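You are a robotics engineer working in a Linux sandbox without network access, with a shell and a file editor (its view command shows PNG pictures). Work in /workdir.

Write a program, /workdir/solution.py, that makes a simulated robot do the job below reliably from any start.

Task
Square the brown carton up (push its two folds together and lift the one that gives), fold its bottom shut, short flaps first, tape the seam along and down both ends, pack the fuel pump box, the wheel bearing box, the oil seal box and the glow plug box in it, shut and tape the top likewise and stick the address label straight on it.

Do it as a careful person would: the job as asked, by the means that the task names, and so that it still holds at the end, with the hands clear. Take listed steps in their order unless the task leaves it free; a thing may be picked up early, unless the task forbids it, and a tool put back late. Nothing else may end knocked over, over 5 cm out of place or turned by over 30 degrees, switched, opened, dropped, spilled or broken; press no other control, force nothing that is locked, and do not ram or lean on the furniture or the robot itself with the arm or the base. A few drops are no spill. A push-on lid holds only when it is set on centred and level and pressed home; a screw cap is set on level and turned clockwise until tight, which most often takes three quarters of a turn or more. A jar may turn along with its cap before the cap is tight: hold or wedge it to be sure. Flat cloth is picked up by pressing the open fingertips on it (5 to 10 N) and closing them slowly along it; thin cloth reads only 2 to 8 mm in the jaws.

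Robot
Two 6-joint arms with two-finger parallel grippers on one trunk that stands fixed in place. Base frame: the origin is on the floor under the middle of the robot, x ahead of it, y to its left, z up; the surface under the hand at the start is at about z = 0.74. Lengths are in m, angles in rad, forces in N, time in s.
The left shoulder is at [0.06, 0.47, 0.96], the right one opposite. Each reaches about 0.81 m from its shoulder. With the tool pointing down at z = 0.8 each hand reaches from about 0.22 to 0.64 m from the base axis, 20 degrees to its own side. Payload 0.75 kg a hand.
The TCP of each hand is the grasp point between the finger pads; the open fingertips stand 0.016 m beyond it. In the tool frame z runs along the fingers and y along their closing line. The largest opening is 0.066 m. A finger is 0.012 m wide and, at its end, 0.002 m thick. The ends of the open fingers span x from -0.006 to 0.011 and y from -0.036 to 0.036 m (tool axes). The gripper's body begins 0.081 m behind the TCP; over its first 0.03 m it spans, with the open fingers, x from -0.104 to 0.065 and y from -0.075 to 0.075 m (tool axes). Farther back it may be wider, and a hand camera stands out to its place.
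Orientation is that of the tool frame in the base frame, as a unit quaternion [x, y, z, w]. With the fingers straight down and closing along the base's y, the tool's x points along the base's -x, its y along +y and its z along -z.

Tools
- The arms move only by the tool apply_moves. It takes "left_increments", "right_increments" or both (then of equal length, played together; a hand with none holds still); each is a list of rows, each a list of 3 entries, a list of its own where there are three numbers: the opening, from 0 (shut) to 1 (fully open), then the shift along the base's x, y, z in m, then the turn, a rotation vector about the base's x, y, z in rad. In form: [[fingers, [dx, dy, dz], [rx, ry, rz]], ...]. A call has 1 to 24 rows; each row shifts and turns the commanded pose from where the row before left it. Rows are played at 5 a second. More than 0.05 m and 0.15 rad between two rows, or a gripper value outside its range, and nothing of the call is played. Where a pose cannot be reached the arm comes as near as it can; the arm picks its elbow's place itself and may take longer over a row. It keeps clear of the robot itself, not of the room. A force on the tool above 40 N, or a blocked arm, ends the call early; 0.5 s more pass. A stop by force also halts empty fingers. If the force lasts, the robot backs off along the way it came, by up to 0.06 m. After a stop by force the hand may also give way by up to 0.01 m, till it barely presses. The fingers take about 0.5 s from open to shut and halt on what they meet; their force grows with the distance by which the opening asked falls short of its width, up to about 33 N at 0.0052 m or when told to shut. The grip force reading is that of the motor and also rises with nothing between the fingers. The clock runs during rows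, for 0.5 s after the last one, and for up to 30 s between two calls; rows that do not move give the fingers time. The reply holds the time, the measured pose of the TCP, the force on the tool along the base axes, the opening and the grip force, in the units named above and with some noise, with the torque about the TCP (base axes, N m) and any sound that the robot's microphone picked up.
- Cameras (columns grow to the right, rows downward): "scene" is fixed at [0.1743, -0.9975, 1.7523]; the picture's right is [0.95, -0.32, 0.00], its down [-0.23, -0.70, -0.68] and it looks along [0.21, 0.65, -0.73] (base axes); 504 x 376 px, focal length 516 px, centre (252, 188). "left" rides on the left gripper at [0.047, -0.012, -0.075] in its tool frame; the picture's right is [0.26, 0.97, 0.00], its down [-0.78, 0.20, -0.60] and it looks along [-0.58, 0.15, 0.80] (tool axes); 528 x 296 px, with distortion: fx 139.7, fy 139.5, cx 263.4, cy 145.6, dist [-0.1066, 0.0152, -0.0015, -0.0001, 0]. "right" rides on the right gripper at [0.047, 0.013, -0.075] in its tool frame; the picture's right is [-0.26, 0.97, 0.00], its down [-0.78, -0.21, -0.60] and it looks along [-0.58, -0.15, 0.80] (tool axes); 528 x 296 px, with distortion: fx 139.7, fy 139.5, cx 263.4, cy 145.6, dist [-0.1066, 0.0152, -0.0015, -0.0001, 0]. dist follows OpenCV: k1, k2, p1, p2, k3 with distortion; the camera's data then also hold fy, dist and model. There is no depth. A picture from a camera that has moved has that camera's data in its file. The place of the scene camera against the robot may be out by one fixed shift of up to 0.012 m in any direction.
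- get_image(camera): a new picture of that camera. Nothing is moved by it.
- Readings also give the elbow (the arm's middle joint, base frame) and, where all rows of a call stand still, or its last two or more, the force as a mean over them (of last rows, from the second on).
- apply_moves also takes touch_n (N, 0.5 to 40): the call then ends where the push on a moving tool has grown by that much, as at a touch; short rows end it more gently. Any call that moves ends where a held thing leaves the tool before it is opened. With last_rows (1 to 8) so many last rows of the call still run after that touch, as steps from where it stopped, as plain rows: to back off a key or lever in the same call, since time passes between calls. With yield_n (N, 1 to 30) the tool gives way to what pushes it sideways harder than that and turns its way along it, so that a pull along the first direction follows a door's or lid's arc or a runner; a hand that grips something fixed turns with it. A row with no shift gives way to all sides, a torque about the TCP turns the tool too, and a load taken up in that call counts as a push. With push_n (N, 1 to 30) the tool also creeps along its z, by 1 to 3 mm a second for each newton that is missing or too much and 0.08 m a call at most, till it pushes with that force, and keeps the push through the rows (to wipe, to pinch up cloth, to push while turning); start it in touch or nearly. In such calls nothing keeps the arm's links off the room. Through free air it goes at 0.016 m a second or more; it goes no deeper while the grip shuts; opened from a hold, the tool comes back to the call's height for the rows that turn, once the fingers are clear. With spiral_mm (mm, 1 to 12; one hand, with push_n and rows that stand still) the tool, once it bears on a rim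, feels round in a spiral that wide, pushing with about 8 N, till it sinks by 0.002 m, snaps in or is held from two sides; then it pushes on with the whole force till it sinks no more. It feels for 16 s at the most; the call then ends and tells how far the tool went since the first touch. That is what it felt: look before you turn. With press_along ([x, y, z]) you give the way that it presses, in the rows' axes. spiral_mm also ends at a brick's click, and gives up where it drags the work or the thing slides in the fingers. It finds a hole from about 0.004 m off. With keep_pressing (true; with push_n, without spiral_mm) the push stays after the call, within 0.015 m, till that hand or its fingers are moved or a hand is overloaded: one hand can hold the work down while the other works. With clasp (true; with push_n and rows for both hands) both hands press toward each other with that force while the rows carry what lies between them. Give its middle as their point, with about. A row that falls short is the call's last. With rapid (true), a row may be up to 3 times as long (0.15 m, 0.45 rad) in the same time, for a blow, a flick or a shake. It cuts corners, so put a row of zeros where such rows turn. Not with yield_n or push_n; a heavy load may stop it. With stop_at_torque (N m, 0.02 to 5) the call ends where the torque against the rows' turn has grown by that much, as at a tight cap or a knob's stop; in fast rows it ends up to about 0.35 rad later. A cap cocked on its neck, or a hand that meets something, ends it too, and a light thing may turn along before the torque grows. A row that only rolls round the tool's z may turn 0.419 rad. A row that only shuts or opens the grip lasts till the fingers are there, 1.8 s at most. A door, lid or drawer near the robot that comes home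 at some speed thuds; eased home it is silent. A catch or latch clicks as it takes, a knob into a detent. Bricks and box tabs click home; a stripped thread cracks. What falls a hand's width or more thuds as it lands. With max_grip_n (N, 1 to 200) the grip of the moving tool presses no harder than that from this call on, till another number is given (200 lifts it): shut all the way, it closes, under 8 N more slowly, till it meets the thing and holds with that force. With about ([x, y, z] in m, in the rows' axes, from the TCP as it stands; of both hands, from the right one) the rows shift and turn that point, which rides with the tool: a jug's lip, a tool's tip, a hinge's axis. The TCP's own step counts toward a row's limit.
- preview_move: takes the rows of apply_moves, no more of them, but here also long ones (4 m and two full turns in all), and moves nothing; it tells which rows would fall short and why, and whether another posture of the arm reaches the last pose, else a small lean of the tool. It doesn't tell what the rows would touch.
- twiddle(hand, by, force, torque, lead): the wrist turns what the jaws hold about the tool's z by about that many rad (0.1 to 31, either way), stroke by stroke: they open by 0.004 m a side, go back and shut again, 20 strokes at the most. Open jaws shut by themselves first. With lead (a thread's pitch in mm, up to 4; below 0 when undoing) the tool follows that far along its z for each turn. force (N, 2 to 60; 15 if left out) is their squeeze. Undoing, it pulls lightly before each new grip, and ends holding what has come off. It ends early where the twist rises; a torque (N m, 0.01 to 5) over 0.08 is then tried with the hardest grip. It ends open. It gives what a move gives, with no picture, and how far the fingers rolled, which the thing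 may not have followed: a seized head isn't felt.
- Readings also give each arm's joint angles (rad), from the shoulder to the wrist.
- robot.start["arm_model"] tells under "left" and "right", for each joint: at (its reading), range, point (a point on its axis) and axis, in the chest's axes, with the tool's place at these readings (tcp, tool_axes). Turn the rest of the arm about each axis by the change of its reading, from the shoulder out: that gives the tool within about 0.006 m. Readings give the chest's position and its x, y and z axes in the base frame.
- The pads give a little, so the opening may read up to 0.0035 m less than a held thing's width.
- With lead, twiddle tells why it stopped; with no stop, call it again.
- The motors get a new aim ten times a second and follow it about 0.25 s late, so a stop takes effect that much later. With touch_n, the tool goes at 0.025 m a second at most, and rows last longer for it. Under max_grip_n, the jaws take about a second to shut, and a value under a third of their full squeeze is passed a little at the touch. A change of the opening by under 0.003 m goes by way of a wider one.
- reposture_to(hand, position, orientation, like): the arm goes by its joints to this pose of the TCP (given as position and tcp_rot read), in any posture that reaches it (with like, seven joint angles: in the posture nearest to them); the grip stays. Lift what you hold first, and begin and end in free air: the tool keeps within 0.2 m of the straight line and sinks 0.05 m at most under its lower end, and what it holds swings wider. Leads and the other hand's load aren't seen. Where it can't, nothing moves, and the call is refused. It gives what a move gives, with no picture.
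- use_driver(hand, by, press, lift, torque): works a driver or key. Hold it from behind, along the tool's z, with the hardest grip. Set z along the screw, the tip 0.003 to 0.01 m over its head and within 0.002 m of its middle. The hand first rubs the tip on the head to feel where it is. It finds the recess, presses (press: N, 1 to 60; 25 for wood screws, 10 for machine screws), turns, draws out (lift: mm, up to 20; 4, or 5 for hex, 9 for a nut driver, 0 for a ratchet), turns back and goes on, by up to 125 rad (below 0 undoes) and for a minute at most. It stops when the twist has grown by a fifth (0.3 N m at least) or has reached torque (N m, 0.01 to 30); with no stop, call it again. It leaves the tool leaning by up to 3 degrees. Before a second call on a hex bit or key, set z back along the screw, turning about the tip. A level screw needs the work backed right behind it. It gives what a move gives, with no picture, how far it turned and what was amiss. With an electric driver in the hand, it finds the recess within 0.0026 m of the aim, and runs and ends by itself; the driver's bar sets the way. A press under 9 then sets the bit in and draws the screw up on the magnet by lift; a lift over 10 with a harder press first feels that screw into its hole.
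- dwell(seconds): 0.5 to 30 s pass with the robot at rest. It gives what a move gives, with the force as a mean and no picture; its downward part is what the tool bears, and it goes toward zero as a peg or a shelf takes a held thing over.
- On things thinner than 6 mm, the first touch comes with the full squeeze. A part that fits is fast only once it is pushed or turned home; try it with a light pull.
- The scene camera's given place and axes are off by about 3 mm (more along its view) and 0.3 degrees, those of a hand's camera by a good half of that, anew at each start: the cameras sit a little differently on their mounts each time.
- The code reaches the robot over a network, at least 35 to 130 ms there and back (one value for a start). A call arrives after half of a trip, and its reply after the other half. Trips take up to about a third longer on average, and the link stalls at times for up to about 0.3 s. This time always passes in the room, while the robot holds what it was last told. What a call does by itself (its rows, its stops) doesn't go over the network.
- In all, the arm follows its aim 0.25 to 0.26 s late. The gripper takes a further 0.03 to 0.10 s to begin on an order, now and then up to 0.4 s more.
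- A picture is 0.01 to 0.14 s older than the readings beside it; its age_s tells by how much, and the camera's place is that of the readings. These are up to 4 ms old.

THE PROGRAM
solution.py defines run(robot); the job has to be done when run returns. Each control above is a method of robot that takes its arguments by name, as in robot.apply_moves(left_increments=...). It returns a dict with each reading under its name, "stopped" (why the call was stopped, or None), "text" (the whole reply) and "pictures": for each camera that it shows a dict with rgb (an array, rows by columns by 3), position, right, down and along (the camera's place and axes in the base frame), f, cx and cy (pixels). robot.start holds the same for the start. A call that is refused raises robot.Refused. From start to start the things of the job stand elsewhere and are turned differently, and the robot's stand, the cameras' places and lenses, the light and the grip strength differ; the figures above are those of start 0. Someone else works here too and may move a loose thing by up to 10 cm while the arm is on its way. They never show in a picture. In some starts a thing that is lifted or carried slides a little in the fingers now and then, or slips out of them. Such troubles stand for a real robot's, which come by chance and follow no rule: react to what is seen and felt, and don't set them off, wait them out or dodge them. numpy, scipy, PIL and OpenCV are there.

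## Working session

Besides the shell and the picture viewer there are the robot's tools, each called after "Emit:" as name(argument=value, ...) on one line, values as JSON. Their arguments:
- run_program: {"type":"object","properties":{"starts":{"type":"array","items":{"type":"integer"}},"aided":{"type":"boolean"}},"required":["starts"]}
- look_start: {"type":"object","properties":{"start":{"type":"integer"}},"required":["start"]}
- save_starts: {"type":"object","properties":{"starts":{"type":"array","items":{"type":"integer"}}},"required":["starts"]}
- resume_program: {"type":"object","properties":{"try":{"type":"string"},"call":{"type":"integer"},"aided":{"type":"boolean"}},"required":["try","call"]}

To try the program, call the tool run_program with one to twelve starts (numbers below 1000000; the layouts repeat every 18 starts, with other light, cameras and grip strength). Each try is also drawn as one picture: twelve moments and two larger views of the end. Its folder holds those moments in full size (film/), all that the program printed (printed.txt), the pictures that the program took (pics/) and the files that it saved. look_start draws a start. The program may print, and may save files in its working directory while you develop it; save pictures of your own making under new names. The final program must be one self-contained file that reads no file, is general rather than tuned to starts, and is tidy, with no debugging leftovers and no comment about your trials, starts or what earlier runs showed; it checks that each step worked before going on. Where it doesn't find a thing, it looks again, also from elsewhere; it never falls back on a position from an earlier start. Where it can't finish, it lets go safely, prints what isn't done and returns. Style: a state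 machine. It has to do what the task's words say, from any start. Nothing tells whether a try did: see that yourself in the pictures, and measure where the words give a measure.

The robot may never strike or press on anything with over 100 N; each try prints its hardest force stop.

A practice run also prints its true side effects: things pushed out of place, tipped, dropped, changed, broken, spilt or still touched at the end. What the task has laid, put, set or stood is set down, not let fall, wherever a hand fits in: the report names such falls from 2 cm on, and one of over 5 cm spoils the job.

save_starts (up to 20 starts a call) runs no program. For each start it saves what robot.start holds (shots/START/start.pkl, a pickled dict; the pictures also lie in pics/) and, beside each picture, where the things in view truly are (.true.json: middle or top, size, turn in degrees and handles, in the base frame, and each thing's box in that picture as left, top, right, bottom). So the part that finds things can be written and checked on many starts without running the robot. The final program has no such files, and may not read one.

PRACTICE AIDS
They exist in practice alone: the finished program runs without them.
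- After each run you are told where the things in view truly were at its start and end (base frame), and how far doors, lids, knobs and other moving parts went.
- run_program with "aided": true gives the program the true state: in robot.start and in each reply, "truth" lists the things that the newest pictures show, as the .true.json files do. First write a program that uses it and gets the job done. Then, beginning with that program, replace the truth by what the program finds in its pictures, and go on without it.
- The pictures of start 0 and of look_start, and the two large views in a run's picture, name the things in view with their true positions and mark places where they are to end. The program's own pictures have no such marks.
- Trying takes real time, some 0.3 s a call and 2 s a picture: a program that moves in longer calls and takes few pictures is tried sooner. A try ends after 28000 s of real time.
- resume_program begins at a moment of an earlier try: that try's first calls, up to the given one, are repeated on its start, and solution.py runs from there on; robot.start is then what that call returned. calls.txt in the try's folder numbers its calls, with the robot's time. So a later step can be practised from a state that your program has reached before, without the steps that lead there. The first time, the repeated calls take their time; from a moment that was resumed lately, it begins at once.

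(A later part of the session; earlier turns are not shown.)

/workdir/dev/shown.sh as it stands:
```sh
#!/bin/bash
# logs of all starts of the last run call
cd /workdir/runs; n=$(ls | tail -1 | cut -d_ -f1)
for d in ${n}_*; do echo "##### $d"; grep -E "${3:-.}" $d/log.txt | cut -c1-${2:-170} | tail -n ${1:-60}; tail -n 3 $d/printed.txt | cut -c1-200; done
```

Emit:
run_program(starts=[0,2,3,5,6,7,8,9,10,11,12,13], aided=true)

```text
start 0: the program ran to its end; ended at 688 s after 485 calls; force stops 0; side effects: none; picture: runs/085_start0/film.png
truly, at the start (base frame, m): fuel pump box middle [0.496, 0.192, 0.76], turned 41.0 degrees; brown carton inside top [0.406, -0.223, 0.818], turned -90.0 degrees; wheel bearing box middle [0.351, 0.012, 0.752], turned -42.0 degrees; oil seal box middle [0.542, -0.032, 0.756], turned -81.0 degrees; glow plug box middle [0.384, 0.192, 0.754], turned -143.0 degrees; address label middle [0.61, 0.083, 0.815], turned -90.0 degrees; brown carton left bottom flap middle [0.366, -0.188, 0.748], turned to 0.0 degrees (shut 90.0, open 0.0); brown carton front bottom flap middle [0.362, -0.223, 0.742], turned to 0.0 degrees (shut 90.0, open 0.0); brown carton left wall middle [0.451, -0.188, 0.748], turned to 2.0 degrees (shut 90.0, open 0.0); brown carton back bottom flap middle [0.362, -0.373, 0.751], turned to 0.0 degrees (shut 90.0, open 0.0); brown carton back wall middle [0.451, -0.373, 0.751], turned to 178.0 degrees (shut 90.0, open 0.0); brown carton left top flap middle [0.536, -0.188, 0.748], turned to 0.0 degrees (shut 90.0, open 0.0); brown carton front top flap middle [0.54, -0.223, 0.742], turned to 0.0 degrees (shut 90.0, open 0.0); brown carton right bottom flap middle [0.366, -0.408, 0.744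], turned to -0.0 degrees (shut 90.0, open 0.0); brown carton right wall middle [0.451, -0.408, 0.744], turned to 2.0 degrees (shut 90.0, open 0.0); brown carton back top flap middle [0.54, -0.373, 0.751], turned to 0.0 degrees (shut 90.0, open 0.0)
truly, at the end (base frame, m): brown carton middle [0.458, -0.118, 0.793], turned -33.0 degrees; fuel pump box middle [0.376, -0.156, 0.767], turned 147.0 degrees; wheel bearing box middle [0.378, -0.157, 0.799], turned 147.0 degrees; oil seal box middle [0.542, -0.032, 0.756], turned -81.0 degrees; glow plug box middle [0.384, 0.192, 0.754], turned -143.0 degrees; address label middle [0.61, 0.083, 0.815], turned -90.0 degrees; red tape gun middle [0.518, -0.592, 0.769], turned 10.0 degrees; brown carton back top flap middle [0.368, -0.268, 0.875], turned to -32.9 degrees (shut 90.0, open 0.0); brown carton left top flap middle [0.325, -0.123, 0.878], turned to -0.7 degrees (shut 90.0, open 0.0); label feeder middle [0.636, 0.083, 0.777], turned -90.0 degrees; brown carton front top flap middle [0.459, -0.117, 0.882], turned to -1.5 degrees (shut 90.0, open 0.0); brown carton back wall middle [0.38, -0.25, 0.792], turned to 92.6 degrees (shut 90.0, open 0.0)
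truly, parts that move: brown carton left bottom flap turns from 90 (shut) to 0 (open) degrees: 0 at the start, 0 to 120.6 on the way, 89.7 at the end; brown carton front bottom flap turns from 90 (shut) to 0 (open) degrees: 0 at the start, -5.9 to 90.3 on the way, 89.7 at the end; brown carton left wall turns from 90 (shut) to 0 (open) degrees: 2 at the start, 2 to 135 on the way, 87.4 at the end; brown carton back bottom flap turns from 90 (shut) to 0 (open) degrees: 0 at the start, -27.6 to 90.1 on the way, 89.7 at the end; brown carton back wall turns from 90 (shut) to 0 (open) degrees: 178 at the start, 45 to 178 on the way, 92.6 at the end; brown carton left top flap turns from 90 (shut) to 0 (open) degrees: 0 at the start, -0.9 to 0 on the way, -0.7 at the end; brown carton front top flap turns from 90 (shut) to 0 (open) degrees: 0 at the start, -13.3 to 1.8 on the way, -1.5 at the end; brown carton right bottom flap turns from 90 (shut) to 0 (open) degrees: -0 at the start, -0.1 to 111.3 on the way, 89.7 at the end

start 2: the program ran to its end; ended at 927 s after 691 calls; force stops 1, the hardest at 42 N; side effects: sp carton front top is still touched; picture: runs/085_start2/film.png
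truly, at the start (base frame, m): fuel pump box middle [0.52, 0.108, 0.76], turned 25.0 degrees; brown carton inside top [0.426, -0.188, 0.818], turned -94.0 degrees; wheel bearing box middle [0.366, 0.074, 0.752], turned -168.0 degrees; oil seal box middle [0.514, -0.001, 0.756], turned -82.0 degrees; glow plug box middle [0.387, 0.147, 0.754], turned -177.0 degrees; address label middle [0.636, 0.106, 0.815], turned -72.0 degrees; brown carton left bottom flap middle [0.388, -0.15, 0.748], turned to 0.0 degrees (shut 90.0, open 0.0); brown carton front bottom flap middle [0.382, -0.185, 0.742], turned to 0.0 degrees (shut 90.0, open 0.0); brown carton left wall middle [0.473, -0.156, 0.748], turned to 2.0 degrees (shut 90.0, open 0.0); brown carton back bottom flap middle [0.372, -0.335, 0.751], turned to 0.0 degrees (shut 90.0, open 0.0); brown carton right bottom flap middle [0.373, -0.37, 0.744], turned to -0.0 degrees (shut 90.0, open 0.0); brown carton back wall middle [0.461, -0.341, 0.751], turned to 178.0 degrees (shut 90.0, open 0.0); brown carton left top flap middle [0.558, -0.162, 0.748], turned to 0.0 degrees (shut 90.0, open 0.0); brown carton front top flap middle [0.559, -0.197, 0.742], turned to 0.0 degrees (shut 90.0, open 0.0); brown carton right wall middle [0.458, -0.376, 0.744], turned to 2.0 degrees (shut 90.0, open 0.0); brown carton back top flap middle [0.549, -0.347, 0.751], turned to 0.0 degrees (shut 90.0, open 0.0)
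truly, at the end (base frame, m): brown carton middle [0.431, -0.178, 0.8], turned -21.0 degrees; fuel pump box middle [0.356, -0.232, 0.771], turned 160.0 degrees; brown carton inside top [0.405, -0.247, 0.752], turned -21.0 degrees; wheel bearing box middle [0.362, -0.23, 0.803], turned -22.0 degrees; oil seal box middle [0.455, -0.267, 0.767], turned -112.0 degrees; glow plug box middle [0.454, -0.266, 0.797], turned 160.0 degrees; address label middle [0.636, 0.106, 0.815], turned -72.0 degrees; brown carton left top flap middle [0.338, -0.225, 0.844], turned to 88.2 degrees (shut 90.0, open 0.0); brown carton front top flap middle [0.426, -0.192, 0.886], turned to 17.0 degrees (shut 90.0, open 0.0); brown carton left wall middle [0.303, -0.211, 0.796], turned to 87.4 degrees (shut 90.0, open 0.0); brown carton back top flap middle [0.38, -0.331, 0.881], turned to -5.4 degrees (shut 90.0, open 0.0); brown carton right top flap middle [0.476, -0.282, 0.854], turned to 72.5 degrees (shut 90.0, open 0.0); brown carton back wall middle [0.383, -0.324, 0.792], turned to 92.6 degrees (shut 90.0, open 0.0); brown carton front bottom flap middle [0.419, -0.211, 0.746], turned to 87.2 degrees (shut 90.0, open 0.0); brown carton back bottom flap middle [0.397, -0.286, 0.742], turned to 87.2 degrees (shut 90.0, open 0.0); brown carton right wall middle [0.512, -0.291, 0.796], turned to 87.4 degrees (shut 90.0, open 0.0)
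truly, parts that move: brown carton left bottom flap turns from 90 (shut) to 0 (open) degrees: 0 at the start, 0 to 113.9 on the way, 89.6 at the end; brown carton front bottom flap turns from 90 (shut) to 0 (open) degrees: 0 at the start, -5.8 to 90.3 on the way, 87.2 at the end; brown carton left wall turns from 90 (shut) to 0 (open) degrees: 2 at the start, 2 to 135 on the way, 87.4 at the end; brown carton back bottom flap turns from 90 (shut) to 0 (open) degrees: 0 at the start, -22.8 to 87.3 on the way, 87.2 at the end; brown carton right bottom flap turns from 90 (shut) to 0 (open) degrees: -0 at the start, -0.1 to 113.6 on the way, 89.6 at the end; brown carton back wall turns from 90 (shut) to 0 (open) degrees: 178 at the start, 45 to 178 on the way, 92.6 at the end; brown carton left top flap turns from 90 (shut) to 0 (open) degrees: 0 at the start, -0.8 to 111 on the way, 88.2 at the end; brown carton front top flap turns from 90 (shut) to 0 (open) degrees: 0 at the start, -46.7 to 21.9 on the way, 17 at the end

start 3: the program ran to its end; ended at 292 s after 220 calls; force stops 0; side effects: sp gun is still touched; sp carton is still touched; sp carton front bottom is still touched; picture: runs/085_start3/film.png
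truly, at the start (base frame, m): fuel pump box middle [0.51, 0.195, 0.76], turned -82.0 degrees; brown carton inside top [0.458, -0.129, 0.818], turned -119.0 degrees; wheel bearing box middle [0.407, 0.069, 0.752], turned -130.0 degrees; oil seal box middle [0.516, 0.065, 0.756], turned -12.0 degrees; glow plug box middle [0.351, 0.204, 0.754], turned 145.0 degrees; address label middle [0.633, 0.177, 0.815], turned -110.0 degrees; brown carton back bottom flap middle [0.347, -0.24, 0.751], turned to 0.0 degrees (shut 90.0, open 0.0); brown carton front bottom flap middle [0.419, -0.108, 0.742], turned to 0.0 degrees (shut 90.0, open 0.0); brown carton left bottom flap middle [0.439, -0.079, 0.748], turned to 0.0 degrees (shut 90.0, open 0.0); brown carton back wall middle [0.425, -0.282, 0.751], turned to 178.0 degrees (shut 90.0, open 0.0); brown carton left wall middle [0.514, -0.12, 0.748], turned to 2.0 degrees (shut 90.0, open 0.0); brown carton right wall middle [0.408, -0.313, 0.744], turned to 2.0 degrees (shut 90.0, open 0.0); brown carton back top flap middle [0.503, -0.325, 0.751], turned to 0.0 degrees (shut 90.0, open 0.0); brown carton front top flap middle [0.575, -0.193, 0.742], turned to 0.0 degrees (shut 90.0, open 0.0); brown carton left top flap middle [0.588, -0.161, 0.748], turned to 0.0 degrees (shut 90.0, open 0.0); label feeder middle [0.658, 0.169, 0.777], turned -110.0 degrees
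truly, at the end (base frame, m): brown carton middle [0.445, -0.108, 0.866], turned 163.0 degrees; fuel pump box middle [0.51, 0.195, 0.76], turned -82.0 degrees; brown carton inside top [0.422, -0.181, 0.911], turned 163.0 degrees; wheel bearing box middle [0.407, 0.069, 0.752], turned -130.0 degrees; oil seal box middle [0.516, 0.065, 0.756], turned -12.0 degrees; glow plug box middle [0.351, 0.204, 0.754], turned 145.0 degrees; address label middle [0.633, 0.177, 0.815], turned -110.0 degrees; brown carton right bottom flap middle [0.348, -0.16, 0.913], turned to 90.0 degrees (shut 90.0, open 0.0); red tape gun middle [0.53, -0.478, 0.881], turned 12.0 degrees; brown carton front bottom flap middle [0.433, -0.144, 0.917], turned to 90.3 degrees (shut 90.0, open 0.0); brown carton back bottom flap middle [0.398, -0.235, 0.951], turned to 28.3 degrees (shut 90.0, open 0.0); brown carton back wall middle [0.393, -0.253, 0.866], turned to 92.6 degrees (shut 90.0, open 0.0); brown carton left bottom flap middle [0.49, -0.201, 0.913], turned to 90.0 degrees (shut 90.0, open 0.0); brown carton back top flap middle [0.393, -0.252, 0.778], turned to 1.7 degrees (shut 90.0, open 0.0); brown carton left wall middle [0.526, -0.214, 0.866], turned to 87.4 degrees (shut 90.0, open 0.0); brown carton left top flap middle [0.526, -0.214, 0.782], turned to -1.0 degrees (shut 90.0, open 0.0)
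truly, parts that move: brown carton back bottom flap turns from 90 (shut) to 0 (open) degrees: 0 at the start, -24.5 to 53.5 on the way, 28.3 at the end; brown carton front bottom flap turns from 90 (shut) to 0 (open) degrees: 0 at the start, -5.3 to 90.3 on the way, 90.3 at the end; brown carton left bottom flap turns from 90 (shut) to 0 (open) degrees: 0 at the start, 0 to 122.2 on the way, 90 at the end; brown carton back wall turns from 90 (shut) to 0 (open) degrees: 178 at the start, 45 to 178 on the way, 92.6 at the end; brown carton left wall turns from 90 (shut) to 0 (open) degrees: 2 at the start, 2 to 135 on the way, 87.4 at the end; brown carton right wall turns from 90 (shut) to 0 (open) degrees: 2 at the start, 2 to 135 on the way, 87.5 at the end; brown carton back top flap turns from 90 (shut) to 0 (open) degrees: 0 at the start, -3.9 to 3.5 on the way, 1.7 at the end; brown carton front top flap turns from 90 (shut) to 0 (open) degrees: 0 at the start, -3.2 to 3.5 on the way, -3.2 at the end

start 5: the program ran to its end; ended at 635 s after 438 calls; force stops 0; side effects: none; picture: runs/085_start5/film.png
truly, at the start (base frame, m): fuel pump box middle [0.428, 0.136, 0.76], turned -9.0 degrees; brown carton inside top [0.38, -0.227, 0.818], turned -90.0 degrees; wheel bearing box middle [0.529, -0.08, 0.752], turned -93.0 degrees; oil seal box middle [0.429, -0.041, 0.756], turned -59.0 degrees; glow plug box middle [0.442, 0.051, 0.754], turned 169.0 degrees; address label middle [0.56, 0.033, 0.815], turned -90.0 degrees; brown carton back bottom flap middle [0.336, -0.377, 0.751], turned to 0.0 degrees (shut 90.0, open 0.0); brown carton back wall middle [0.425, -0.377, 0.751], turned to 178.0 degrees (shut 90.0, open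 0.0); brown carton right bottom flap middle [0.34, -0.412, 0.744], turned to -0.0 degrees (shut 90.0, open 0.0); brown carton front bottom flap middle [0.336, -0.227, 0.742], turned to 0.0 degrees (shut 90.0, open 0.0); brown carton right wall middle [0.425, -0.412, 0.744], turned to 2.0 degrees (shut 90.0, open 0.0); brown carton left bottom flap middle [0.34, -0.192, 0.748], turned to 0.0 degrees (shut 90.0, open 0.0); brown carton left wall middle [0.425, -0.192, 0.748], turned to 2.0 degrees (shut 90.0, open 0.0); brown carton back top flap middle [0.514, -0.377, 0.751], turned to 0.0 degrees (shut 90.0, open 0.0); brown carton right top flap middle [0.51, -0.412, 0.744], turned to -0.0 degrees (shut 90.0, open 0.0); brown carton front top flap middle [0.514, -0.227, 0.742], turned to 0.0 degrees (shut 90.0, open 0.0)
truly, at the end (base frame, m): brown carton middle [0.437, -0.13, 0.793], turned -35.0 degrees; fuel pump box middle [0.428, 0.136, 0.76], turned -9.0 degrees; brown carton inside top [0.393, -0.193, 0.748], turned -35.0 degrees; wheel bearing box middle [0.558, -0.308, 0.752], turned -90.0 degrees; oil seal box middle [0.47, -0.402, 0.756], turned -90.0 degrees; glow plug box middle [0.442, 0.051, 0.754], turned 169.0 degrees; address label middle [0.56, 0.033, 0.815], turned -90.0 degrees; brown carton right top flap middle [0.487, -0.258, 0.877], turned to 0.8 degrees (shut 90.0, open 0.0); brown carton back top flap middle [0.344, -0.276, 0.876], turned to -30.2 degrees (shut 90.0, open 0.0); brown carton front top flap middle [0.44, -0.126, 0.881], turned to -8.4 degrees (shut 90.0, open 0.0); brown carton right wall middle [0.488, -0.259, 0.793], turned to 87.4 degrees (shut 90.0, open 0.0); brown carton back wall middle [0.355, -0.26, 0.792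], turned to 92.6 degrees (shut 90.0, open 0.0); brown carton left top flap middle [0.303, -0.132, 0.877], turned to -0.8 degrees (shut 90.0, open 0.0); brown carton right bottom flap middle [0.456, -0.238, 0.746], turned to 89.7 degrees (shut 90.0, open 0.0); brown carton back bottom flap middle [0.377, -0.229, 0.742], turned to 89.9 degrees (shut 90.0, open 0.0); brown carton front bottom flap middle [0.415, -0.161, 0.742], turned to 89.9 degrees (shut 90.0, open 0.0)
truly, parts that move: brown carton back bottom flap turns from 90 (shut) to 0 (open) degrees: 0 at the start, -24.7 to 90.3 on the way, 89.9 at the end; brown carton back wall turns from 90 (shut) to 0 (open) degrees: 178 at the start, 45 to 178 on the way, 92.6 at the end; brown carton right bottom flap turns from 90 (shut) to 0 (open) degrees: -0 at the start, -0.1 to 111.6 on the way, 89.7 at the end; brown carton front bottom flap turns from 90 (shut) to 0 (open) degrees: 0 at the start, -5.8 to 90.3 on the way, 89.9 at the end; brown carton right wall turns from 90 (shut) to 0 (open) degrees: 2 at the start, 2 to 135 on the way, 87.4 at the end; brown carton left bottom flap turns from 90 (shut) to 0 (open) degrees: 0 at the start, 0 to 115.5 on the way, 89.7 at the end; brown carton left wall turns from 90 (shut) to 0 (open) degrees: 2 at the start, 2 to 135 on the way, 87.4 at the end; brown carton back top flap turns from 90 (shut) to 0 (open) degrees: 0 at the start, -56.2 to 5.6 on the way, -30.2 at the end

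start 6: the program ran to its end; ended at 579 s after 429 calls; force stops 0; side effects: sp pump was dropped, not set down; fuel pump box was let fall 9 cm into its place; picture: runs/085_start6/film.png
truly, at the start (base frame, m): fuel pump box middle [0.494, 0.2, 0.76], turned -114.0 degrees; brown carton inside top [0.432, -0.158, 0.818], turned -83.0 degrees; wheel bearing box middle [0.39, 0.116, 0.752], turned -63.0 degrees; oil seal box middle [0.478, 0.039, 0.756], turned 173.0 degrees; glow plug box middle [0.392, 0.223, 0.754], turned 106.0 degrees; address label middle [0.6, 0.175, 0.815], turned -97.0 degrees; brown carton left bottom flap middle [0.387, -0.129, 0.748], turned to 0.0 degrees (shut 90.0, open 0.0); brown carton front bottom flap middle [0.388, -0.164, 0.742], turned to 0.0 degrees (shut 90.0, open 0.0); brown carton left wall middle [0.471, -0.118, 0.748], turned to 2.0 degrees (shut 90.0, open 0.0); brown carton back bottom flap middle [0.406, -0.313, 0.751], turned to 0.0 degrees (shut 90.0, open 0.0); brown carton left top flap middle [0.556, -0.107, 0.748], turned to 0.0 degrees (shut 90.0, open 0.0); brown carton back wall middle [0.495, -0.301, 0.751], turned to 178.0 degrees (shut 90.0, open 0.0); brown carton right bottom flap middle [0.415, -0.347, 0.744], turned to -0.0 degrees (shut 90.0, open 0.0); brown carton front top flap middle [0.564, -0.142, 0.742], turned to 0.0 degrees (shut 90.0, open 0.0); label feeder middle [0.625, 0.172, 0.777], turned -97.0 degrees; brown carton right wall middle [0.499, -0.337, 0.744], turned to 2.0 degrees (shut 90.0, open 0.0)
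truly, at the end (base frame, m): brown carton middle [0.456, -0.116, 0.793], turned -34.0 degrees; fuel pump box middle [0.357, 0.04, 0.76], turned 147.0 degrees; brown carton inside top [0.414, -0.18, 0.748], turned -34.0 degrees; wheel bearing box middle [0.39, 0.116, 0.752], turned -63.0 degrees; oil seal box middle [0.478, 0.039, 0.756], turned 173.0 degrees; glow plug box middle [0.392, 0.223, 0.754], turned 106.0 degrees; address label middle [0.6, 0.175, 0.815], turned -97.0 degrees; brown carton left top flap middle [0.323, -0.12, 0.878], turned to -0.6 degrees (shut 90.0, open 0.0); brown carton front top flap middle [0.459, -0.112, 0.882], turned to -8.7 degrees (shut 90.0, open 0.0); brown carton left wall middle [0.323, -0.12, 0.793], turned to 87.4 degrees (shut 90.0, open 0.0); brown carton left bottom flap middle [0.356, -0.14, 0.746], turned to 89.7 degrees (shut 90.0, open 0.0); brown carton front bottom flap middle [0.435, -0.148, 0.742], turned to 89.7 degrees (shut 90.0, open 0.0); brown carton back top flap middle [0.365, -0.264, 0.876], turned to -31.0 degrees (shut 90.0, open 0.0); brown carton back wall middle [0.376, -0.248, 0.792], turned to 92.6 degrees (shut 90.0, open 0.0); brown carton back bottom flap middle [0.398, -0.216, 0.742], turned to 89.7 degrees (shut 90.0, open 0.0); brown carton right top flap middle [0.509, -0.244, 0.878], turned to 0.6 degrees (shut 90.0, open 0.0)
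truly, parts that move: brown carton left bottom flap turns from 90 (shut) to 0 (open) degrees: 0 at the start, 0 to 120.1 on the way, 89.7 at the end; brown carton front bottom flap turns from 90 (shut) to 0 (open) degrees: 0 at the start, -5.5 to 90.3 on the way, 89.7 at the end; brown carton left wall turns from 90 (shut) to 0 (open) degrees: 2 at the start, 2 to 135 on the way, 87.4 at the end; brown carton back bottom flap turns from 90 (shut) to 0 (open) degrees: 0 at the start, -25.8 to 90.1 on the way, 89.7 at the end; brown carton left top flap turns from 90 (shut) to 0 (open) degrees: 0 at the start, -0.7 to 0 on the way, -0.6 at the end; brown carton back wall turns from 90 (shut) to 0 (open) degrees: 178 at the start, 45 to 178 on the way, 92.6 at the end; brown carton right bottom flap turns from 90 (shut) to 0 (open) degrees: -0 at the start, -0 to 112.2 on the way, 89.7 at the end; brown carton front top flap turns from 90 (shut) to 0 (open) degrees: 0 at the start, -21.3 to 1.4 on the way, -8.7 at the end

start 7: the program ran to its end; ended at 1270 s after 885 calls; force stops 0; side effects: none; picture: runs/085_start7/film.png
truly, at the start (base frame, m): fuel pump box middle [0.479, 0.196, 0.76], turned 88.0 degrees; brown carton inside top [0.374, -0.138, 0.818], turned -67.0 degrees; wheel bearing box middle [0.303, 0.066, 0.752], turned -91.0 degrees; oil seal box middle [0.476, 0.097, 0.756], turned 156.0 degrees; glow plug box middle [0.396, 0.1, 0.754], turned -90.0 degrees; address label middle [0.589, 0.177, 0.815], turned -89.0 degrees; brown carton left bottom flap middle [0.323, -0.122, 0.748], turned to 0.0 degrees (shut 90.0, open 0.0); brown carton front bottom flap middle [0.333, -0.155, 0.742], turned to 0.0 degrees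 (shut 90.0, open 0.0); brown carton left wall middle [0.401, -0.089, 0.748], turned to 2.0 degrees (shut 90.0, open 0.0); brown carton left top flap middle [0.479, -0.056, 0.748], turned to 0.0 degrees (shut 90.0, open 0.0); brown carton back bottom flap middle [0.391, -0.294, 0.751], turned to 0.0 degrees (shut 90.0, open 0.0); brown carton front top flap middle [0.497, -0.086, 0.742], turned to 0.0 degrees (shut 90.0, open 0.0); brown carton back wall middle [0.473, -0.259, 0.751], turned to 178.0 degrees (shut 90.0, open 0.0); brown carton right bottom flap middle [0.408, -0.324, 0.744], turned to -0.0 degrees (shut 90.0, open 0.0); brown carton right wall middle [0.487, -0.292, 0.744], turned to 2.0 degrees (shut 90.0, open 0.0); brown carton back top flap middle [0.555, -0.225, 0.751], turned to 0.0 degrees (shut 90.0, open 0.0)
truly, at the end (base frame, m): brown carton middle [0.431, -0.114, 0.792], turned -34.0 degrees; address label middle [0.405, -0.159, 0.845], turned -124.0 degrees; brown carton right top flap middle [0.451, -0.222, 0.839], turned to 89.9 degrees (shut 90.0, open 0.0); brown carton back top flap middle [0.372, -0.214, 0.843], turned to 90.2 degrees (shut 90.0, open 0.0); brown carton right wall middle [0.484, -0.242, 0.792], turned to 87.5 degrees (shut 90.0, open 0.0); brown carton front top flap middle [0.41, -0.146, 0.843], turned to 90.2 degrees (shut 90.0, open 0.0); brown carton back wall middle [0.351, -0.246, 0.792], turned to 92.5 degrees (shut 90.0, open 0.0); brown carton left top flap middle [0.33, -0.138, 0.839], turned to 89.9 degrees (shut 90.0, open 0.0); red tape gun middle [0.511, -0.501, 0.769], turned 1.0 degrees; label feeder middle [0.615, 0.177, 0.777], turned -89.0 degrees; brown carton left wall middle [0.298, -0.119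, 0.792], turned to 87.5 degrees (shut 90.0, open 0.0)
truly, parts that move: brown carton left bottom flap turns from 90 (shut) to 0 (open) degrees: 0 at the start, 0 to 114.3 on the way, 89.7 at the end; brown carton front bottom flap turns from 90 (shut) to 0 (open) degrees: 0 at the start, -2.5 to 90.3 on the way, 90 at the end; brown carton left wall turns from 90 (shut) to 0 (open) degrees: 2 at the start, 2 to 135 on the way, 87.5 at the end; brown carton left top flap turns from 90 (shut) to 0 (open) degrees: 0 at the start, -0.3 to 110.6 on the way, 89.9 at the end; brown carton back bottom flap turns from 90 (shut) to 0 (open) degrees: 0 at the start, -16.1 to 89.9 on the way, 89.9 at the end; brown carton front top flap turns from 90 (shut) to 0 (open) degrees: 0 at the start, -15.2 to 90.3 on the way, 90.2 at the end; brown carton back wall turns from 90 (shut) to 0 (open) degrees: 178 at the start, 45 to 178 on the way, 92.5 at the end; brown carton right bottom flap turns from 90 (shut) to 0 (open) degrees: -0 at the start, -0 to 112.1 on the way, 89.7 at the end

start 8: the program ran to its end; ended at 289 s after 203 calls; force stops 0; side effects: sp carton back bottom is still touched; sp carton is still touched; sp carton front bottom is still touched; picture: runs/085_start8/film.png
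truly, at the start (base frame, m): fuel pump box middle [0.44, 0.286, 0.76], turned 167.0 degrees; brown carton inside top [0.379, -0.099, 0.818], turned -97.0 degrees; wheel bearing box middle [0.324, 0.098, 0.752], turned 89.0 degrees; oil seal box middle [0.437, 0.179, 0.756], turned -123.0 degrees; glow plug box middle [0.328, 0.198, 0.754], turned -11.0 degrees; address label middle [0.561, 0.187, 0.815], turned -66.0 degrees; brown carton left bottom flap middle [0.344, -0.059, 0.748], turned to 0.0 degrees (shut 90.0, open 0.0); brown carton front bottom flap middle [0.335, -0.093, 0.742], turned to 0.0 degrees (shut 90.0, open 0.0); brown carton left wall middle [0.428, -0.07, 0.748], turned to 2.0 degrees (shut 90.0, open 0.0); brown carton back bottom flap middle [0.317, -0.242, 0.751], turned to 0.0 degrees (shut 90.0, open 0.0); brown carton back wall middle [0.405, -0.253, 0.751], turned to 178.0 degrees (shut 90.0, open 0.0); brown carton right bottom flap middle [0.316, -0.277, 0.744], turned to -0.0 degrees (shut 90.0, open 0.0); brown carton left top flap middle [0.512, -0.08, 0.748], turned to 0.0 degrees (shut 90.0, open 0.0); brown carton front top flap middle [0.512, -0.115, 0.742], turned to 0.0 degrees (shut 90.0, open 0.0); brown carton right wall middle [0.4, -0.288, 0.744], turned to 2.0 degrees (shut 90.0, open 0.0); label feeder middle [0.585, 0.197, 0.777], turned -66.0 degrees
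truly, at the end (base frame, m): brown carton middle [0.423, -0.119, 0.866], turned 158.0 degrees; fuel pump box middle [0.44, 0.286, 0.76], turned 167.0 degrees; brown carton inside top [0.394, -0.19, 0.911], turned 158.0 degrees; wheel bearing box middle [0.324, 0.098, 0.752], turned 89.0 degrees; oil seal box middle [0.437, 0.179, 0.756], turned -123.0 degrees; glow plug box middle [0.328, 0.198, 0.754], turned -11.0 degrees; address label middle [0.561, 0.187, 0.815], turned -66.0 degrees; brown carton right bottom flap middle [0.322, -0.163, 0.913], turned to 90.0 degrees (shut 90.0, open 0.0); brown carton right wall middle [0.287, -0.147, 0.866], turned to 87.4 degrees (shut 90.0, open 0.0); brown carton back bottom flap middle [0.373, -0.224, 0.917], turned to 90.3 degrees (shut 90.0, open 0.0); brown carton front bottom flap middle [0.408, -0.155, 0.917], turned to 89.4 degrees (shut 90.0, open 0.0); red tape gun middle [0.565, -0.473, 0.769], turned 6.0 degrees; brown carton back wall middle [0.359, -0.259, 0.866], turned to 92.6 degrees (shut 90.0, open 0.0); brown carton left bottom flap middle [0.46, -0.216, 0.913], turned to 90.0 degrees (shut 90.0, open 0.0); brown carton back top flap middle [0.36, -0.256, 0.778], turned to 4.5 degrees (shut 90.0, open 0.0); brown carton front top flap middle [0.424, -0.117, 0.778], turned to -3.7 degrees (shut 90.0, open 0.0)
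truly, parts that move: brown carton left bottom flap turns from 90 (shut) to 0 (open) degrees: 0 at the start, 0 to 120.7 on the way, 90 at the end; brown carton front bottom flap turns from 90 (shut) to 0 (open) degrees: 0 at the start, -5.1 to 90.3 on the way, 89.4 at the end; brown carton left wall turns from 90 (shut) to 0 (open) degrees: 2 at the start, 2 to 135 on the way, 87.4 at the end; brown carton back bottom flap turns from 90 (shut) to 0 (open) degrees: 0 at the start, -20.2 to 90.3 on the way, 90.3 at the end; brown carton back wall turns from 90 (shut) to 0 (open) degrees: 178 at the start, 45 to 178 on the way, 92.6 at the end; brown carton right bottom flap turns from 90 (shut) to 0 (open) degrees: -0 at the start, -0 to 113.2 on the way, 90 at the end; brown carton left top flap turns from 90 (shut) to 0 (open) degrees: 0 at the start, -0.6 to 0 on the way, -0.6 at the end; brown carton front top flap turns from 90 (shut) to 0 (open) degrees: 0 at the start, -3.7 to 1.2 on the way, -3.7 at the end

start 9: the program ran to its end; ended at 692 s after 488 calls; force stops 0; side effects: wheel bearing box was let fall 4 cm into its place; picture: runs/085_start9/film.png
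truly, at the start (base frame, m): brown carton middle [0.4, -0.149, 0.742], turned -85.0 degrees; fuel pump box middle [0.417, 0.181, 0.76], turned 72.0 degrees; brown carton inside top [0.356, -0.153, 0.818], turned -85.0 degrees; wheel bearing box middle [0.298, 0.028, 0.752], turned -1.0 degrees; oil seal box middle [0.415, 0.045, 0.756], turned -101.0 degrees; glow plug box middle [0.3, 0.14, 0.754], turned 82.0 degrees; address label middle [0.539, 0.17, 0.815], turned -105.0 degrees; brown carton back wall middle [0.414, -0.298, 0.751], turned to 178.0 degrees (shut 90.0, open 0.0); brown carton back top flap middle [0.503, -0.29, 0.751], turned to 0.0 degrees (shut 90.0, open 0.0); brown carton back bottom flap middle [0.326, -0.306, 0.751], turned to 0.0 degrees (shut 90.0, open 0.0); brown carton left wall middle [0.397, -0.114, 0.748], turned to 2.0 degrees (shut 90.0, open 0.0); brown carton front top flap middle [0.489, -0.141, 0.742], turned to 0.0 degrees (shut 90.0, open 0.0); brown carton front bottom flap middle [0.312, -0.157, 0.742], turned to 0.0 degrees (shut 90.0, open 0.0); brown carton left top flap middle [0.481, -0.106, 0.748], turned to 0.0 degrees (shut 90.0, open 0.0); brown carton left bottom flap middle [0.312, -0.122, 0.748], turned to 0.0 degrees (shut 90.0, open 0.0); leaflet middle [0.676, -0.19, 0.873], turned -81.0 degrees
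truly, at the end (base frame, m): brown carton middle [0.411, -0.125, 0.792], turned -32.0 degrees; fuel pump box middle [0.327, -0.164, 0.767], turned 149.0 degrees; brown carton inside top [0.371, -0.19, 0.748], turned -32.0 degrees; wheel bearing box middle [0.3, 0.029, 0.752], turned -10.0 degrees; oil seal box middle [0.415, 0.045, 0.756], turned -101.0 degrees; glow plug box middle [0.3, 0.14, 0.754], turned 82.0 degrees; address label middle [0.539, 0.17, 0.815], turned -105.0 degrees; brown carton left top flap middle [0.278, -0.133, 0.877], turned to -0.8 degrees (shut 90.0, open 0.0); brown carton front top flap middle [0.415, -0.119, 0.88], turned to -11.5 degrees (shut 90.0, open 0.0); brown carton left wall middle [0.278, -0.133, 0.792], turned to 87.4 degrees (shut 90.0, open 0.0); brown carton left bottom flap middle [0.312, -0.152, 0.745], turned to 89.7 degrees (shut 90.0, open 0.0); brown carton back bottom flap middle [0.356, -0.227, 0.742], turned to 90.0 degrees (shut 90.0, open 0.0); label feeder middle [0.564, 0.163, 0.777], turned -105.0 degrees; brown carton back wall middle [0.336, -0.259, 0.792], turned to 92.6 degrees (shut 90.0, open 0.0); brown carton back top flap middle [0.326, -0.275, 0.877], turned to -28.3 degrees (shut 90.0, open 0.0); brown carton right bottom flap middle [0.435, -0.232, 0.745], turned to 89.7 degrees (shut 90.0, open 0.0)
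truly, parts that move: brown carton back wall turns from 90 (shut) to 0 (open) degrees: 178 at the start, 45 to 178 on the way, 92.6 at the end; brown carton back top flap turns from 90 (shut) to 0 (open) degrees: 0 at the start, -52.9 to 5.3 on the way, -28.3 at the end; brown carton back bottom flap turns from 90 (shut) to 0 (open) degrees: 0 at the start, -24.9 to 90.3 on the way, 90 at the end; brown carton left wall turns from 90 (shut) to 0 (open) degrees: 2 at the start, 2 to 135 on the way, 87.4 at the end; brown carton front top flap turns from 90 (shut) to 0 (open) degrees: 0 at the start, -25.2 to 3 on the way, -11.5 at the end; brown carton front bottom flap turns from 90 (shut) to 0 (open) degrees: 0 at the start, -4.6 to 90.3 on the way, 90 at the end; brown carton left top flap turns from 90 (shut) to 0 (open) degrees: 0 at the start, -1.1 to 0 on the way, -0.8 at the end; brown carton left bottom flap turns from 90 (shut) to 0 (open) degrees: 0 at the start, 0 to 115.2 on the way, 89.7 at the end

start 10: the program ran to its end; ended at 749 s after 547 calls; force stops 1, the hardest at 41 N; side effects: sp bearing is still touched; sp carton front top is still touched; picture: runs/085_start10/film.png
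truly, at the start (base frame, m): fuel pump box middle [0.47, 0.12, 0.76], turned 12.0 degrees; brown carton inside top [0.49, -0.197, 0.818], turned -83.0 degrees; wheel bearing box middle [0.358, -0.015, 0.752], turned -20.0 degrees; oil seal box middle [0.456, 0.023, 0.756], turned 52.0 degrees; glow plug box middle [0.332, 0.099, 0.754], turned 115.0 degrees; address label middle [0.583, 0.069, 0.815], turned -75.0 degrees; brown carton left bottom flap middle [0.446, -0.167, 0.748], turned to 0.0 degrees (shut 90.0, open 0.0); brown carton front bottom flap middle [0.446, -0.202, 0.742], turned to 0.0 degrees (shut 90.0, open 0.0); brown carton left wall middle [0.53, -0.157, 0.748], turned to 2.0 degrees (shut 90.0, open 0.0); brown carton back bottom flap middle [0.465, -0.351, 0.751], turned to 0.0 degrees (shut 90.0, open 0.0); brown carton back wall middle [0.553, -0.34, 0.751], turned to 178.0 degrees (shut 90.0, open 0.0); brown carton left top flap middle [0.614, -0.146, 0.748], turned to 0.0 degrees (shut 90.0, open 0.0); brown carton front top flap middle [0.623, -0.18, 0.742], turned to 0.0 degrees (shut 90.0, open 0.0); brown carton back top flap middle [0.641, -0.329, 0.751], turned to 0.0 degrees (shut 90.0, open 0.0); label feeder middle [0.608, 0.076, 0.777], turned -75.0 degrees
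truly, at the end (base frame, m): brown carton middle [0.432, -0.123, 0.792], turned -33.0 degrees; fuel pump box middle [0.349, -0.181, 0.769], turned 141.0 degrees; wheel bearing box middle [0.373, -0.14, 0.823], turned 147.0 degrees; glow plug box middle [0.332, 0.099, 0.754], turned 115.0 degrees; address label middle [0.583, 0.069, 0.815], turned -75.0 degrees; brown carton front top flap middle [0.435, -0.118, 0.881], turned to -8.2 degrees (shut 90.0, open 0.0); brown carton left top flap middle [0.299, -0.126, 0.879], turned to -0.8 degrees (shut 90.0, open 0.0); brown carton left wall middle [0.299, -0.128, 0.794], turned to 87.4 degrees (shut 90.0, open 0.0); brown carton left bottom flap middle [0.331, -0.148, 0.747], turned to 89.7 degrees (shut 90.0, open 0.0); brown carton front bottom flap middle [0.41, -0.156, 0.742], turned to 89.0 degrees (shut 90.0, open 0.0); brown carton back wall middle [0.352, -0.255, 0.795], turned to 92.6 degrees (shut 90.0, open 0.0); brown carton back bottom flap middle [0.373, -0.224, 0.743], turned to 89.1 degrees (shut 90.0, open 0.0); brown carton back top flap middle [0.342, -0.272, 0.878], turned to -33.7 degrees (shut 90.0, open 0.0); brown carton right bottom flap middle [0.452, -0.232, 0.747], turned to 89.7 degrees (shut 90.0, open 0.0); brown carton right top flap middle [0.486, -0.249, 0.879], turned to 0.8 degrees (shut 90.0, open 0.0); brown carton right wall middle [0.485, -0.251, 0.794], turned to 87.4 degrees (shut 90.0, open 0.0)
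truly, parts that move: brown carton left bottom flap turns from 90 (shut) to 0 (open) degrees: 0 at the start, 0 to 117.7 on the way, 89.7 at the end; brown carton front bottom flap turns from 90 (shut) to 0 (open) degrees: 0 at the start, -5.7 to 90.3 on the way, 89 at the end; brown carton left wall turns from 90 (shut) to 0 (open) degrees: 2 at the start, 2 to 135 on the way, 87.4 at the end; brown carton back bottom flap turns from 90 (shut) to 0 (open) degrees: 0 at the start, -31.6 to 89.6 on the way, 89.1 at the end; brown carton back wall turns from 90 (shut) to 0 (open) degrees: 178 at the start, 45 to 178 on the way, 92.6 at the end; brown carton left top flap turns from 90 (shut) to 0 (open) degrees: 0 at the start, -1.2 to 0 on the way, -0.8 at the end; brown carton front top flap turns from 90 (shut) to 0 (open) degrees: 0 at the start, -12.4 to 2.8 on the way, -8.2 at the end; brown carton back top flap turns from 90 (shut) to 0 (open) degrees: 0 at the start, -62.9 to 4.6 on the way, -33.7 at the end

start 11: the program ran to its end; ended at 484 s after 351 calls; force stops 0; side effects: sp gun is still touched; sp carton front bottom is still touched; picture: runs/085_start11/film.png
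truly, at the start (base frame, m): fuel pump box middle [0.316, 0.161, 0.76], turned -22.0 degrees; brown carton inside top [0.38, -0.127, 0.818], turned -90.0 degrees; wheel bearing box middle [0.316, 0.049, 0.752], turned 42.0 degrees; oil seal box middle [0.459, 0.092, 0.756], turned 54.0 degrees; glow plug box middle [0.412, 0.264, 0.754], turned -177.0 degrees; address label middle [0.56, 0.133, 0.815], turned -90.0 degrees; brown carton back bottom flap middle [0.336, -0.277, 0.751], turned to 0.0 degrees (shut 90.0, open 0.0); brown carton front bottom flap middle [0.336, -0.127, 0.742], turned to 0.0 degrees (shut 90.0, open 0.0); brown carton back wall middle [0.425, -0.277, 0.751], turned to 178.0 degrees (shut 90.0, open 0.0); brown carton left bottom flap middle [0.34, -0.092, 0.748], turned to 0.0 degrees (shut 90.0, open 0.0); brown carton left wall middle [0.425, -0.092, 0.748], turned to 2.0 degrees (shut 90.0, open 0.0); brown carton right bottom flap middle [0.34, -0.312, 0.744], turned to -0.0 degrees (shut 90.0, open 0.0); brown carton right wall middle [0.425, -0.312, 0.744], turned to 2.0 degrees (shut 90.0, open 0.0); brown carton back top flap middle [0.514, -0.277, 0.751], turned to 0.0 degrees (shut 90.0, open 0.0); brown carton front top flap middle [0.514, -0.127, 0.742], turned to 0.0 degrees (shut 90.0, open 0.0); brown carton left top flap middle [0.51, -0.092, 0.748], turned to 0.0 degrees (shut 90.0, open 0.0)
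truly, at the end (base frame, m): brown carton inside top [0.344, -0.065, 0.911], turned 170.0 degrees; oil seal box middle [0.459, 0.092, 0.756], turned 54.0 degrees; glow plug box middle [0.412, 0.264, 0.754], turned -177.0 degrees; address label middle [0.56, 0.133, 0.815], turned -90.0 degrees; brown carton left bottom flap middle [0.415, -0.077, 0.913], turned to 90.0 degrees (shut 90.0, open 0.0); brown carton back bottom flap middle [0.331, -0.121, 0.95], turned to 30.2 degrees (shut 90.0, open 0.0); red tape gun middle [0.47, -0.548, 0.883], turned 10.0 degrees; brown carton front bottom flap middle [0.351, -0.027, 0.917], turned to 90.3 degrees (shut 90.0, open 0.0); brown carton left wall middle [0.453, -0.085, 0.866], turned to 88.9 degrees (shut 90.0, open 0.0); brown carton back wall middle [0.327, -0.14, 0.866], turned to 91.1 degrees (shut 90.0, open 0.0); brown carton left top flap middle [0.453, -0.085, 0.781], turned to -0.6 degrees (shut 90.0, open 0.0); brown carton right wall middle [0.233, -0.044, 0.866], turned to 88.9 degrees (shut 90.0, open 0.0); brown carton back top flap middle [0.327, -0.139, 0.778], turned to 0.5 degrees (shut 90.0, open 0.0); brown carton right top flap middle [0.233, -0.044, 0.781], turned to 0.6 degrees (shut 90.0, open 0.0); folded blue t-shirt middle [0.459, -0.897, 0.769], turned -89.0 degrees; folded blue t-shirt middle [0.476, -0.892, 0.749], turned -91.0 degrees
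truly, parts that move: brown carton back bottom flap turns from 90 (shut) to 0 (open) degrees: 0 at the start, -26.1 to 55.8 on the way, 30.2 at the end; brown carton front bottom flap turns from 90 (shut) to 0 (open) degrees: 0 at the start, -5.8 to 90.3 on the way, 90.3 at the end; brown carton back wall turns from 90 (shut) to 0 (open) degrees: 178 at the start, 45 to 178 on the way, 91.1 at the end; brown carton left bottom flap turns from 90 (shut) to 0 (open) degrees: 0 at the start, 0 to 122.5 on the way, 90 at the end; brown carton left wall turns from 90 (shut) to 0 (open) degrees: 2 at the start, 2 to 135 on the way, 88.9 at the end; brown carton right bottom flap turns from 90 (shut) to 0 (open) degrees: -0 at the start, -0 to 114.7 on the way, 90 at the end; brown carton right wall turns from 90 (shut) to 0 (open) degrees: 2 at the start, 2 to 135 on the way, 88.9 at the end; brown carton back top flap turns from 90 (shut) to 0 (open) degrees: 0 at the start, -3.3 to 3.9 on the way, 0.5 at the end

start 12: the program ran to its end; ended at 491 s after 361 calls; force stops 0; side effects: sp gun is still touched; picture: runs/085_start12/film.png
truly, at the start (base frame, m): fuel pump box middle [0.407, 0.208, 0.76], turned -153.0 degrees; brown carton inside top [0.334, -0.163, 0.818], turned -112.0 degrees; wheel bearing box middle [0.298, 0.024, 0.752], turned -158.0 degrees; oil seal box middle [0.388, 0.034, 0.756], turned -123.0 degrees; glow plug box middle [0.302, 0.192, 0.754], turned 70.0 degrees; address label middle [0.56, 0.119, 0.815], turned -70.0 degrees; brown carton left bottom flap middle [0.309, -0.115, 0.748], turned to 0.0 degrees (shut 90.0, open 0.0); brown carton front bottom flap middle [0.293, -0.147, 0.742], turned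 to 0.0 degrees (shut 90.0, open 0.0); brown carton left wall middle [0.388, -0.147, 0.748], turned to 2.0 degrees (shut 90.0, open 0.0); brown carton back bottom flap middle [0.237, -0.286, 0.751], turned to 0.0 degrees (shut 90.0, open 0.0); brown carton left top flap middle [0.467, -0.179, 0.748], turned to 0.0 degrees (shut 90.0, open 0.0); brown carton back wall middle [0.319, -0.319, 0.751], turned to 178.0 degrees (shut 90.0, open 0.0); brown carton front top flap middle [0.457, -0.213, 0.742], turned to 0.0 degrees (shut 90.0, open 0.0); brown carton back top flap middle [0.402, -0.352, 0.751], turned to 0.0 degrees (shut 90.0, open 0.0); label feeder middle [0.585, 0.127, 0.777], turned -70.0 degrees; leaflet middle [0.674, -0.203, 0.873], turned -105.0 degrees
truly, at the end (base frame, m): brown carton middle [0.554, -0.157, 0.854], turned -163.0 degrees; fuel pump box middle [0.407, 0.208, 0.76], turned -153.0 degrees; brown carton inside top [0.494, -0.222, 0.853], turned -163.0 degrees; wheel bearing box middle [0.298, 0.024, 0.752], turned -158.0 degrees; oil seal box middle [0.388, 0.034, 0.756], turned -123.0 degrees; glow plug box middle [0.302, 0.192, 0.754], turned 70.0 degrees; address label middle [0.56, 0.119, 0.815], turned -70.0 degrees; brown carton back top flap middle [0.382, -0.117, 0.853], turned to 1.4 degrees (shut 90.0, open 0.0); red tape gun middle [0.455, -0.527, 0.893], turned -1.0 degrees; brown carton right top flap middle [0.456, -0.099, 0.965], turned to 0.9 degrees (shut 90.0, open 0.0); brown carton back wall middle [0.407, -0.202, 0.853], turned to 90.2 degrees (shut 90.0, open 0.0); brown carton right wall middle [0.48, -0.18, 0.965], turned to 89.8 degrees (shut 90.0, open 0.0); brown carton front top flap middle [0.528,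 -0.072, 0.854], turned to 0.2 degrees (shut 90.0, open 0.0); brown carton left top flap middle [0.456, -0.098, 0.743], turned to 1.2 degrees (shut 90.0, open 0.0); brown carton right bottom flap middle [0.495, -0.226, 0.927], turned to 86.8 degrees (shut 90.0, open 0.0); brown carton back bottom flap middle [0.45, -0.277, 0.854], turned to 30.2 degrees (shut 90.0, open 0.0)
truly, parts that move: brown carton left bottom flap turns from 90 (shut) to 0 (open) degrees: 0 at the start, 0 to 109.6 on the way, 86.9 at the end; brown carton front bottom flap turns from 90 (shut) to 0 (open) degrees: 0 at the start, -5.1 to 90.3 on the way, 49.4 at the end; brown carton left wall turns from 90 (shut) to 0 (open) degrees: 2 at the start, 2 to 135 on the way, 89.8 at the end; brown carton back bottom flap turns from 90 (shut) to 0 (open) degrees: 0 at the start, -28.5 to 54.5 on the way, 30.2 at the end; brown carton left top flap turns from 90 (shut) to 0 (open) degrees: 0 at the start, -1.3 to 1.2 on the way, 1.2 at the end; brown carton back wall turns from 90 (shut) to 0 (open) degrees: 178 at the start, 45 to 178 on the way, 90.2 at the end; brown carton front top flap turns from 90 (shut) to 0 (open) degrees: 0 at the start, -2.8 to 4.2 on the way, 0.2 at the end; brown carton back top flap turns from 90 (shut) to 0 (open) degrees: 0 at the start, -4.5 to 5.3 on the way, 1.4 at the end

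start 13: the program ran to its end; ended at 472 s after 356 calls; force stops 0; side effects: sp carton front bottom is still touched; sp gun is still touched; picture: runs/085_start13/film.png
truly, at the start (base frame, m): brown carton middle [0.475, -0.127, 0.742], turned -90.0 degrees; fuel pump box middle [0.505, 0.169, 0.76], turned -177.0 degrees; brown carton inside top [0.43, -0.127, 0.818], turned -90.0 degrees; wheel bearing box middle [0.499, 0.244, 0.752], turned -80.0 degrees; oil seal box middle [0.547, 0.025, 0.756], turned 79.0 degrees; glow plug box middle [0.346, 0.204, 0.754], turned 92.0 degrees; address label middle [0.61, 0.133, 0.815], turned -90.0 degrees; brown carton left bottom flap middle [0.39, -0.092, 0.748], turned to 0.0 degrees (shut 90.0, open 0.0); brown carton front bottom flap middle [0.386, -0.127, 0.742], turned to 0.0 degrees (shut 90.0, open 0.0); brown carton left wall middle [0.475, -0.092, 0.748], turned to 2.0 degrees (shut 90.0, open 0.0); brown carton back bottom flap middle [0.386, -0.277, 0.751], turned to 0.0 degrees (shut 90.0, open 0.0); brown carton back wall middle [0.475, -0.277, 0.751], turned to 178.0 degrees (shut 90.0, open 0.0); brown carton left top flap middle [0.56, -0.092, 0.748], turned to 0.0 degrees (shut 90.0, open 0.0); brown carton front top flap middle [0.564, -0.127, 0.742], turned to 0.0 degrees (shut 90.0, open 0.0); brown carton back top flap middle [0.564, -0.277, 0.751], turned to 0.0 degrees (shut 90.0, open 0.0)
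truly, at the end (base frame, m): brown carton middle [0.396, -0.108, 0.866], turned 171.0 degrees; fuel pump box middle [0.505, 0.169, 0.76], turned -177.0 degrees; brown carton inside top [0.384, -0.184, 0.911], turned 171.0 degrees; wheel bearing box middle [0.499, 0.244, 0.752], turned -80.0 degrees; oil seal box middle [0.547, 0.025, 0.756], turned 79.0 degrees; glow plug box middle [0.346, 0.204, 0.754], turned 92.0 degrees; address label middle [0.61, 0.133, 0.815], turned -90.0 degrees; brown carton front bottom flap middle [0.39, -0.146, 0.917], turned to 90.3 degrees (shut 90.0, open 0.0); brown carton left bottom flap middle [0.456, -0.195, 0.913], turned to 90.0 degrees (shut 90.0, open 0.0); red tape gun middle [0.523, -0.543, 0.888], turned 11.0 degrees; brown carton left wall middle [0.494, -0.201, 0.866], turned to 89.5 degrees (shut 90.0, open 0.0); brown carton back bottom flap middle [0.374, -0.24, 0.95], turned to 31.5 degrees (shut 90.0, open 0.0); brown carton right bottom flap middle [0.311, -0.173, 0.913], turned to 90.0 degrees (shut 90.0, open 0.0); brown carton back wall middle [0.371, -0.26, 0.866], turned to 90.5 degrees (shut 90.0, open 0.0); brown carton front top flap middle [0.395, -0.109, 0.778], turned to 1.7 degrees (shut 90.0, open 0.0); brown carton right wall middle [0.273, -0.167, 0.866], turned to 89.5 degrees (shut 90.0, open 0.0)
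truly, parts that move: brown carton left bottom flap turns from 90 (shut) to 0 (open) degrees: 0 at the start, 0 to 111.2 on the way, 90 at the end; brown carton front bottom flap turns from 90 (shut) to 0 (open) degrees: 0 at the start, -5.3 to 90.3 on the way, 90.3 at the end; brown carton left wall turns from 90 (shut) to 0 (open) degrees: 2 at the start, 2 to 135 on the way, 89.5 at the end; brown carton back bottom flap turns from 90 (shut) to 0 (open) degrees: 0 at the start, -23.6 to 69.1 on the way, 31.5 at the end; brown carton back wall turns from 90 (shut) to 0 (open) degrees: 178 at the start, 45 to 178 on the way, 90.5 at the end; brown carton left top flap turns from 90 (shut) to 0 (open) degrees: 0 at the start, -1 to 0 on the way, -0.7 at the end; brown carton front top flap turns from 90 (shut) to 0 (open) degrees: 0 at the start, -4.3 to 3.3 on the way, 1.7 at the end; brown carton back top flap turns from 90 (shut) to 0 (open) degrees: 0 at the start, -4.9 to 13.7 on the way, 1.1 at the end
```

```bash
cd /workdir; dev/shown.sh 4 200 "===|TROUBLE|NOTE|REFUSED"
```

```text
##### 085_start0
=== pack at call 417 t=586 cpu=45
=== pack at call 447 t=625 cpu=47
=== pack at call 481 t=673 cpu=51
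TROUBLE pack no way to bring the oil seal box to the carton
##### 085_start10
=== pack at call 513 t=712 cpu=78
      NOTE #544 stops so far: 1, the hardest at 41 N
      NOTE #544 stopped in row 1 (right hand): the force on the tool passed its limit at 41 N (the readings are from after the stop); the commanded pose is now the measured one
TROUBLE pack a move was cut short: stopped in row 1 (right hand): the force on the tool passed its limit at 41 N (the readings are from after the stop); the commanded pose is now the measured one
##### 085_start11
=== check_tape at call 316 t=427 cpu=32
=== take_gun at call 324 t=451 cpu=34
=== tape at call 342 t=472 cpu=37
TROUBLE tape the right arm does not reach [ 0.62 -0.24  1.06]
##### 085_start12
=== check_tape at call 316 t=428 cpu=32
=== take_gun at call 325 t=452 cpu=34
=== tape at call 342 t=472 cpu=37
TROUBLE tape the left hand did not meet the carton
##### 085_start13
=== check_tape at call 317 t=410 cpu=32
=== take_gun at call 325 t=435 cpu=33
=== tape at call 341 t=454 cpu=36
TROUBLE tape the right arm does not reach [ 0.64 -0.3   1.06]
##### 085_start2
=== fold_long at call 671 t=901 cpu=66
      NOTE #688 stops so far: 1, the hardest at 42 N
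      NOTE #688 stopped in row 9 (left hand): the force on the tool passed its limit at 42 N (the readings are from after the stop); the commanded pose is now the measured one
TROUBLE fold_long a move was cut short: stopped in row 9 (left hand): the force on the tool passed its limit at 42 N (the readings are from after the stop); the commanded pose is now the measured one
##### 085_start3
=== shut at call 173 t=238 cpu=20
=== take_gun at call 194 t=267 cpu=21
=== tape at call 217 t=291 cpu=25
TROUBLE tape the right arm does not reach [ 0.64 -0.25  1.07]
##### 085_start5
=== pack at call 389 t=542 cpu=49
=== pack at call 413 t=585 cpu=62
=== pack at call 434 t=625 cpu=73
TROUBLE pack no way to bring the fuel pump box to the carton
##### 085_start6
=== pack at call 374 t=498 cpu=34
=== pack at call 405 t=545 cpu=38
      NOTE #426 stopped in row 16 (right hand): the held thing left the tool; the commanded pose is now the measured one
TROUBLE pack a move was cut short: stopped in row 16 (right hand): the held thing left the tool; the commanded pose is now the measured one
##### 085_start7
=== lay_label at call 849 t=1204 cpu=83
=== press_label at call 862 t=1221 cpu=85
=== check_label at call 882 t=1266 cpu=85
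=== done at call 885 t=1270 cpu=86
##### 085_start8
=== shut at call 172 t=248 cpu=24
=== take_gun at call 193 t=277 cpu=25
      NOTE #200 right hand out of reach, approached as far as the arm can: row 3 (row 3: the arm can't take that pose from this posture; short by 0.004 m and 0.017 rad)
TROUBLE take_gun a move was cut short: out of reach
##### 085_start9
=== pack at call 435 t=620 cpu=51
=== pack at call 471 t=671 cpu=56
      NOTE #485 stopped in row 8 (right hand): the held thing left the tool; the commanded pose is now the measured one
TROUBLE pack a move was cut short: stopped in row 8 (right hand): the held thing left the tool; the commanded pose is now the measured one
```

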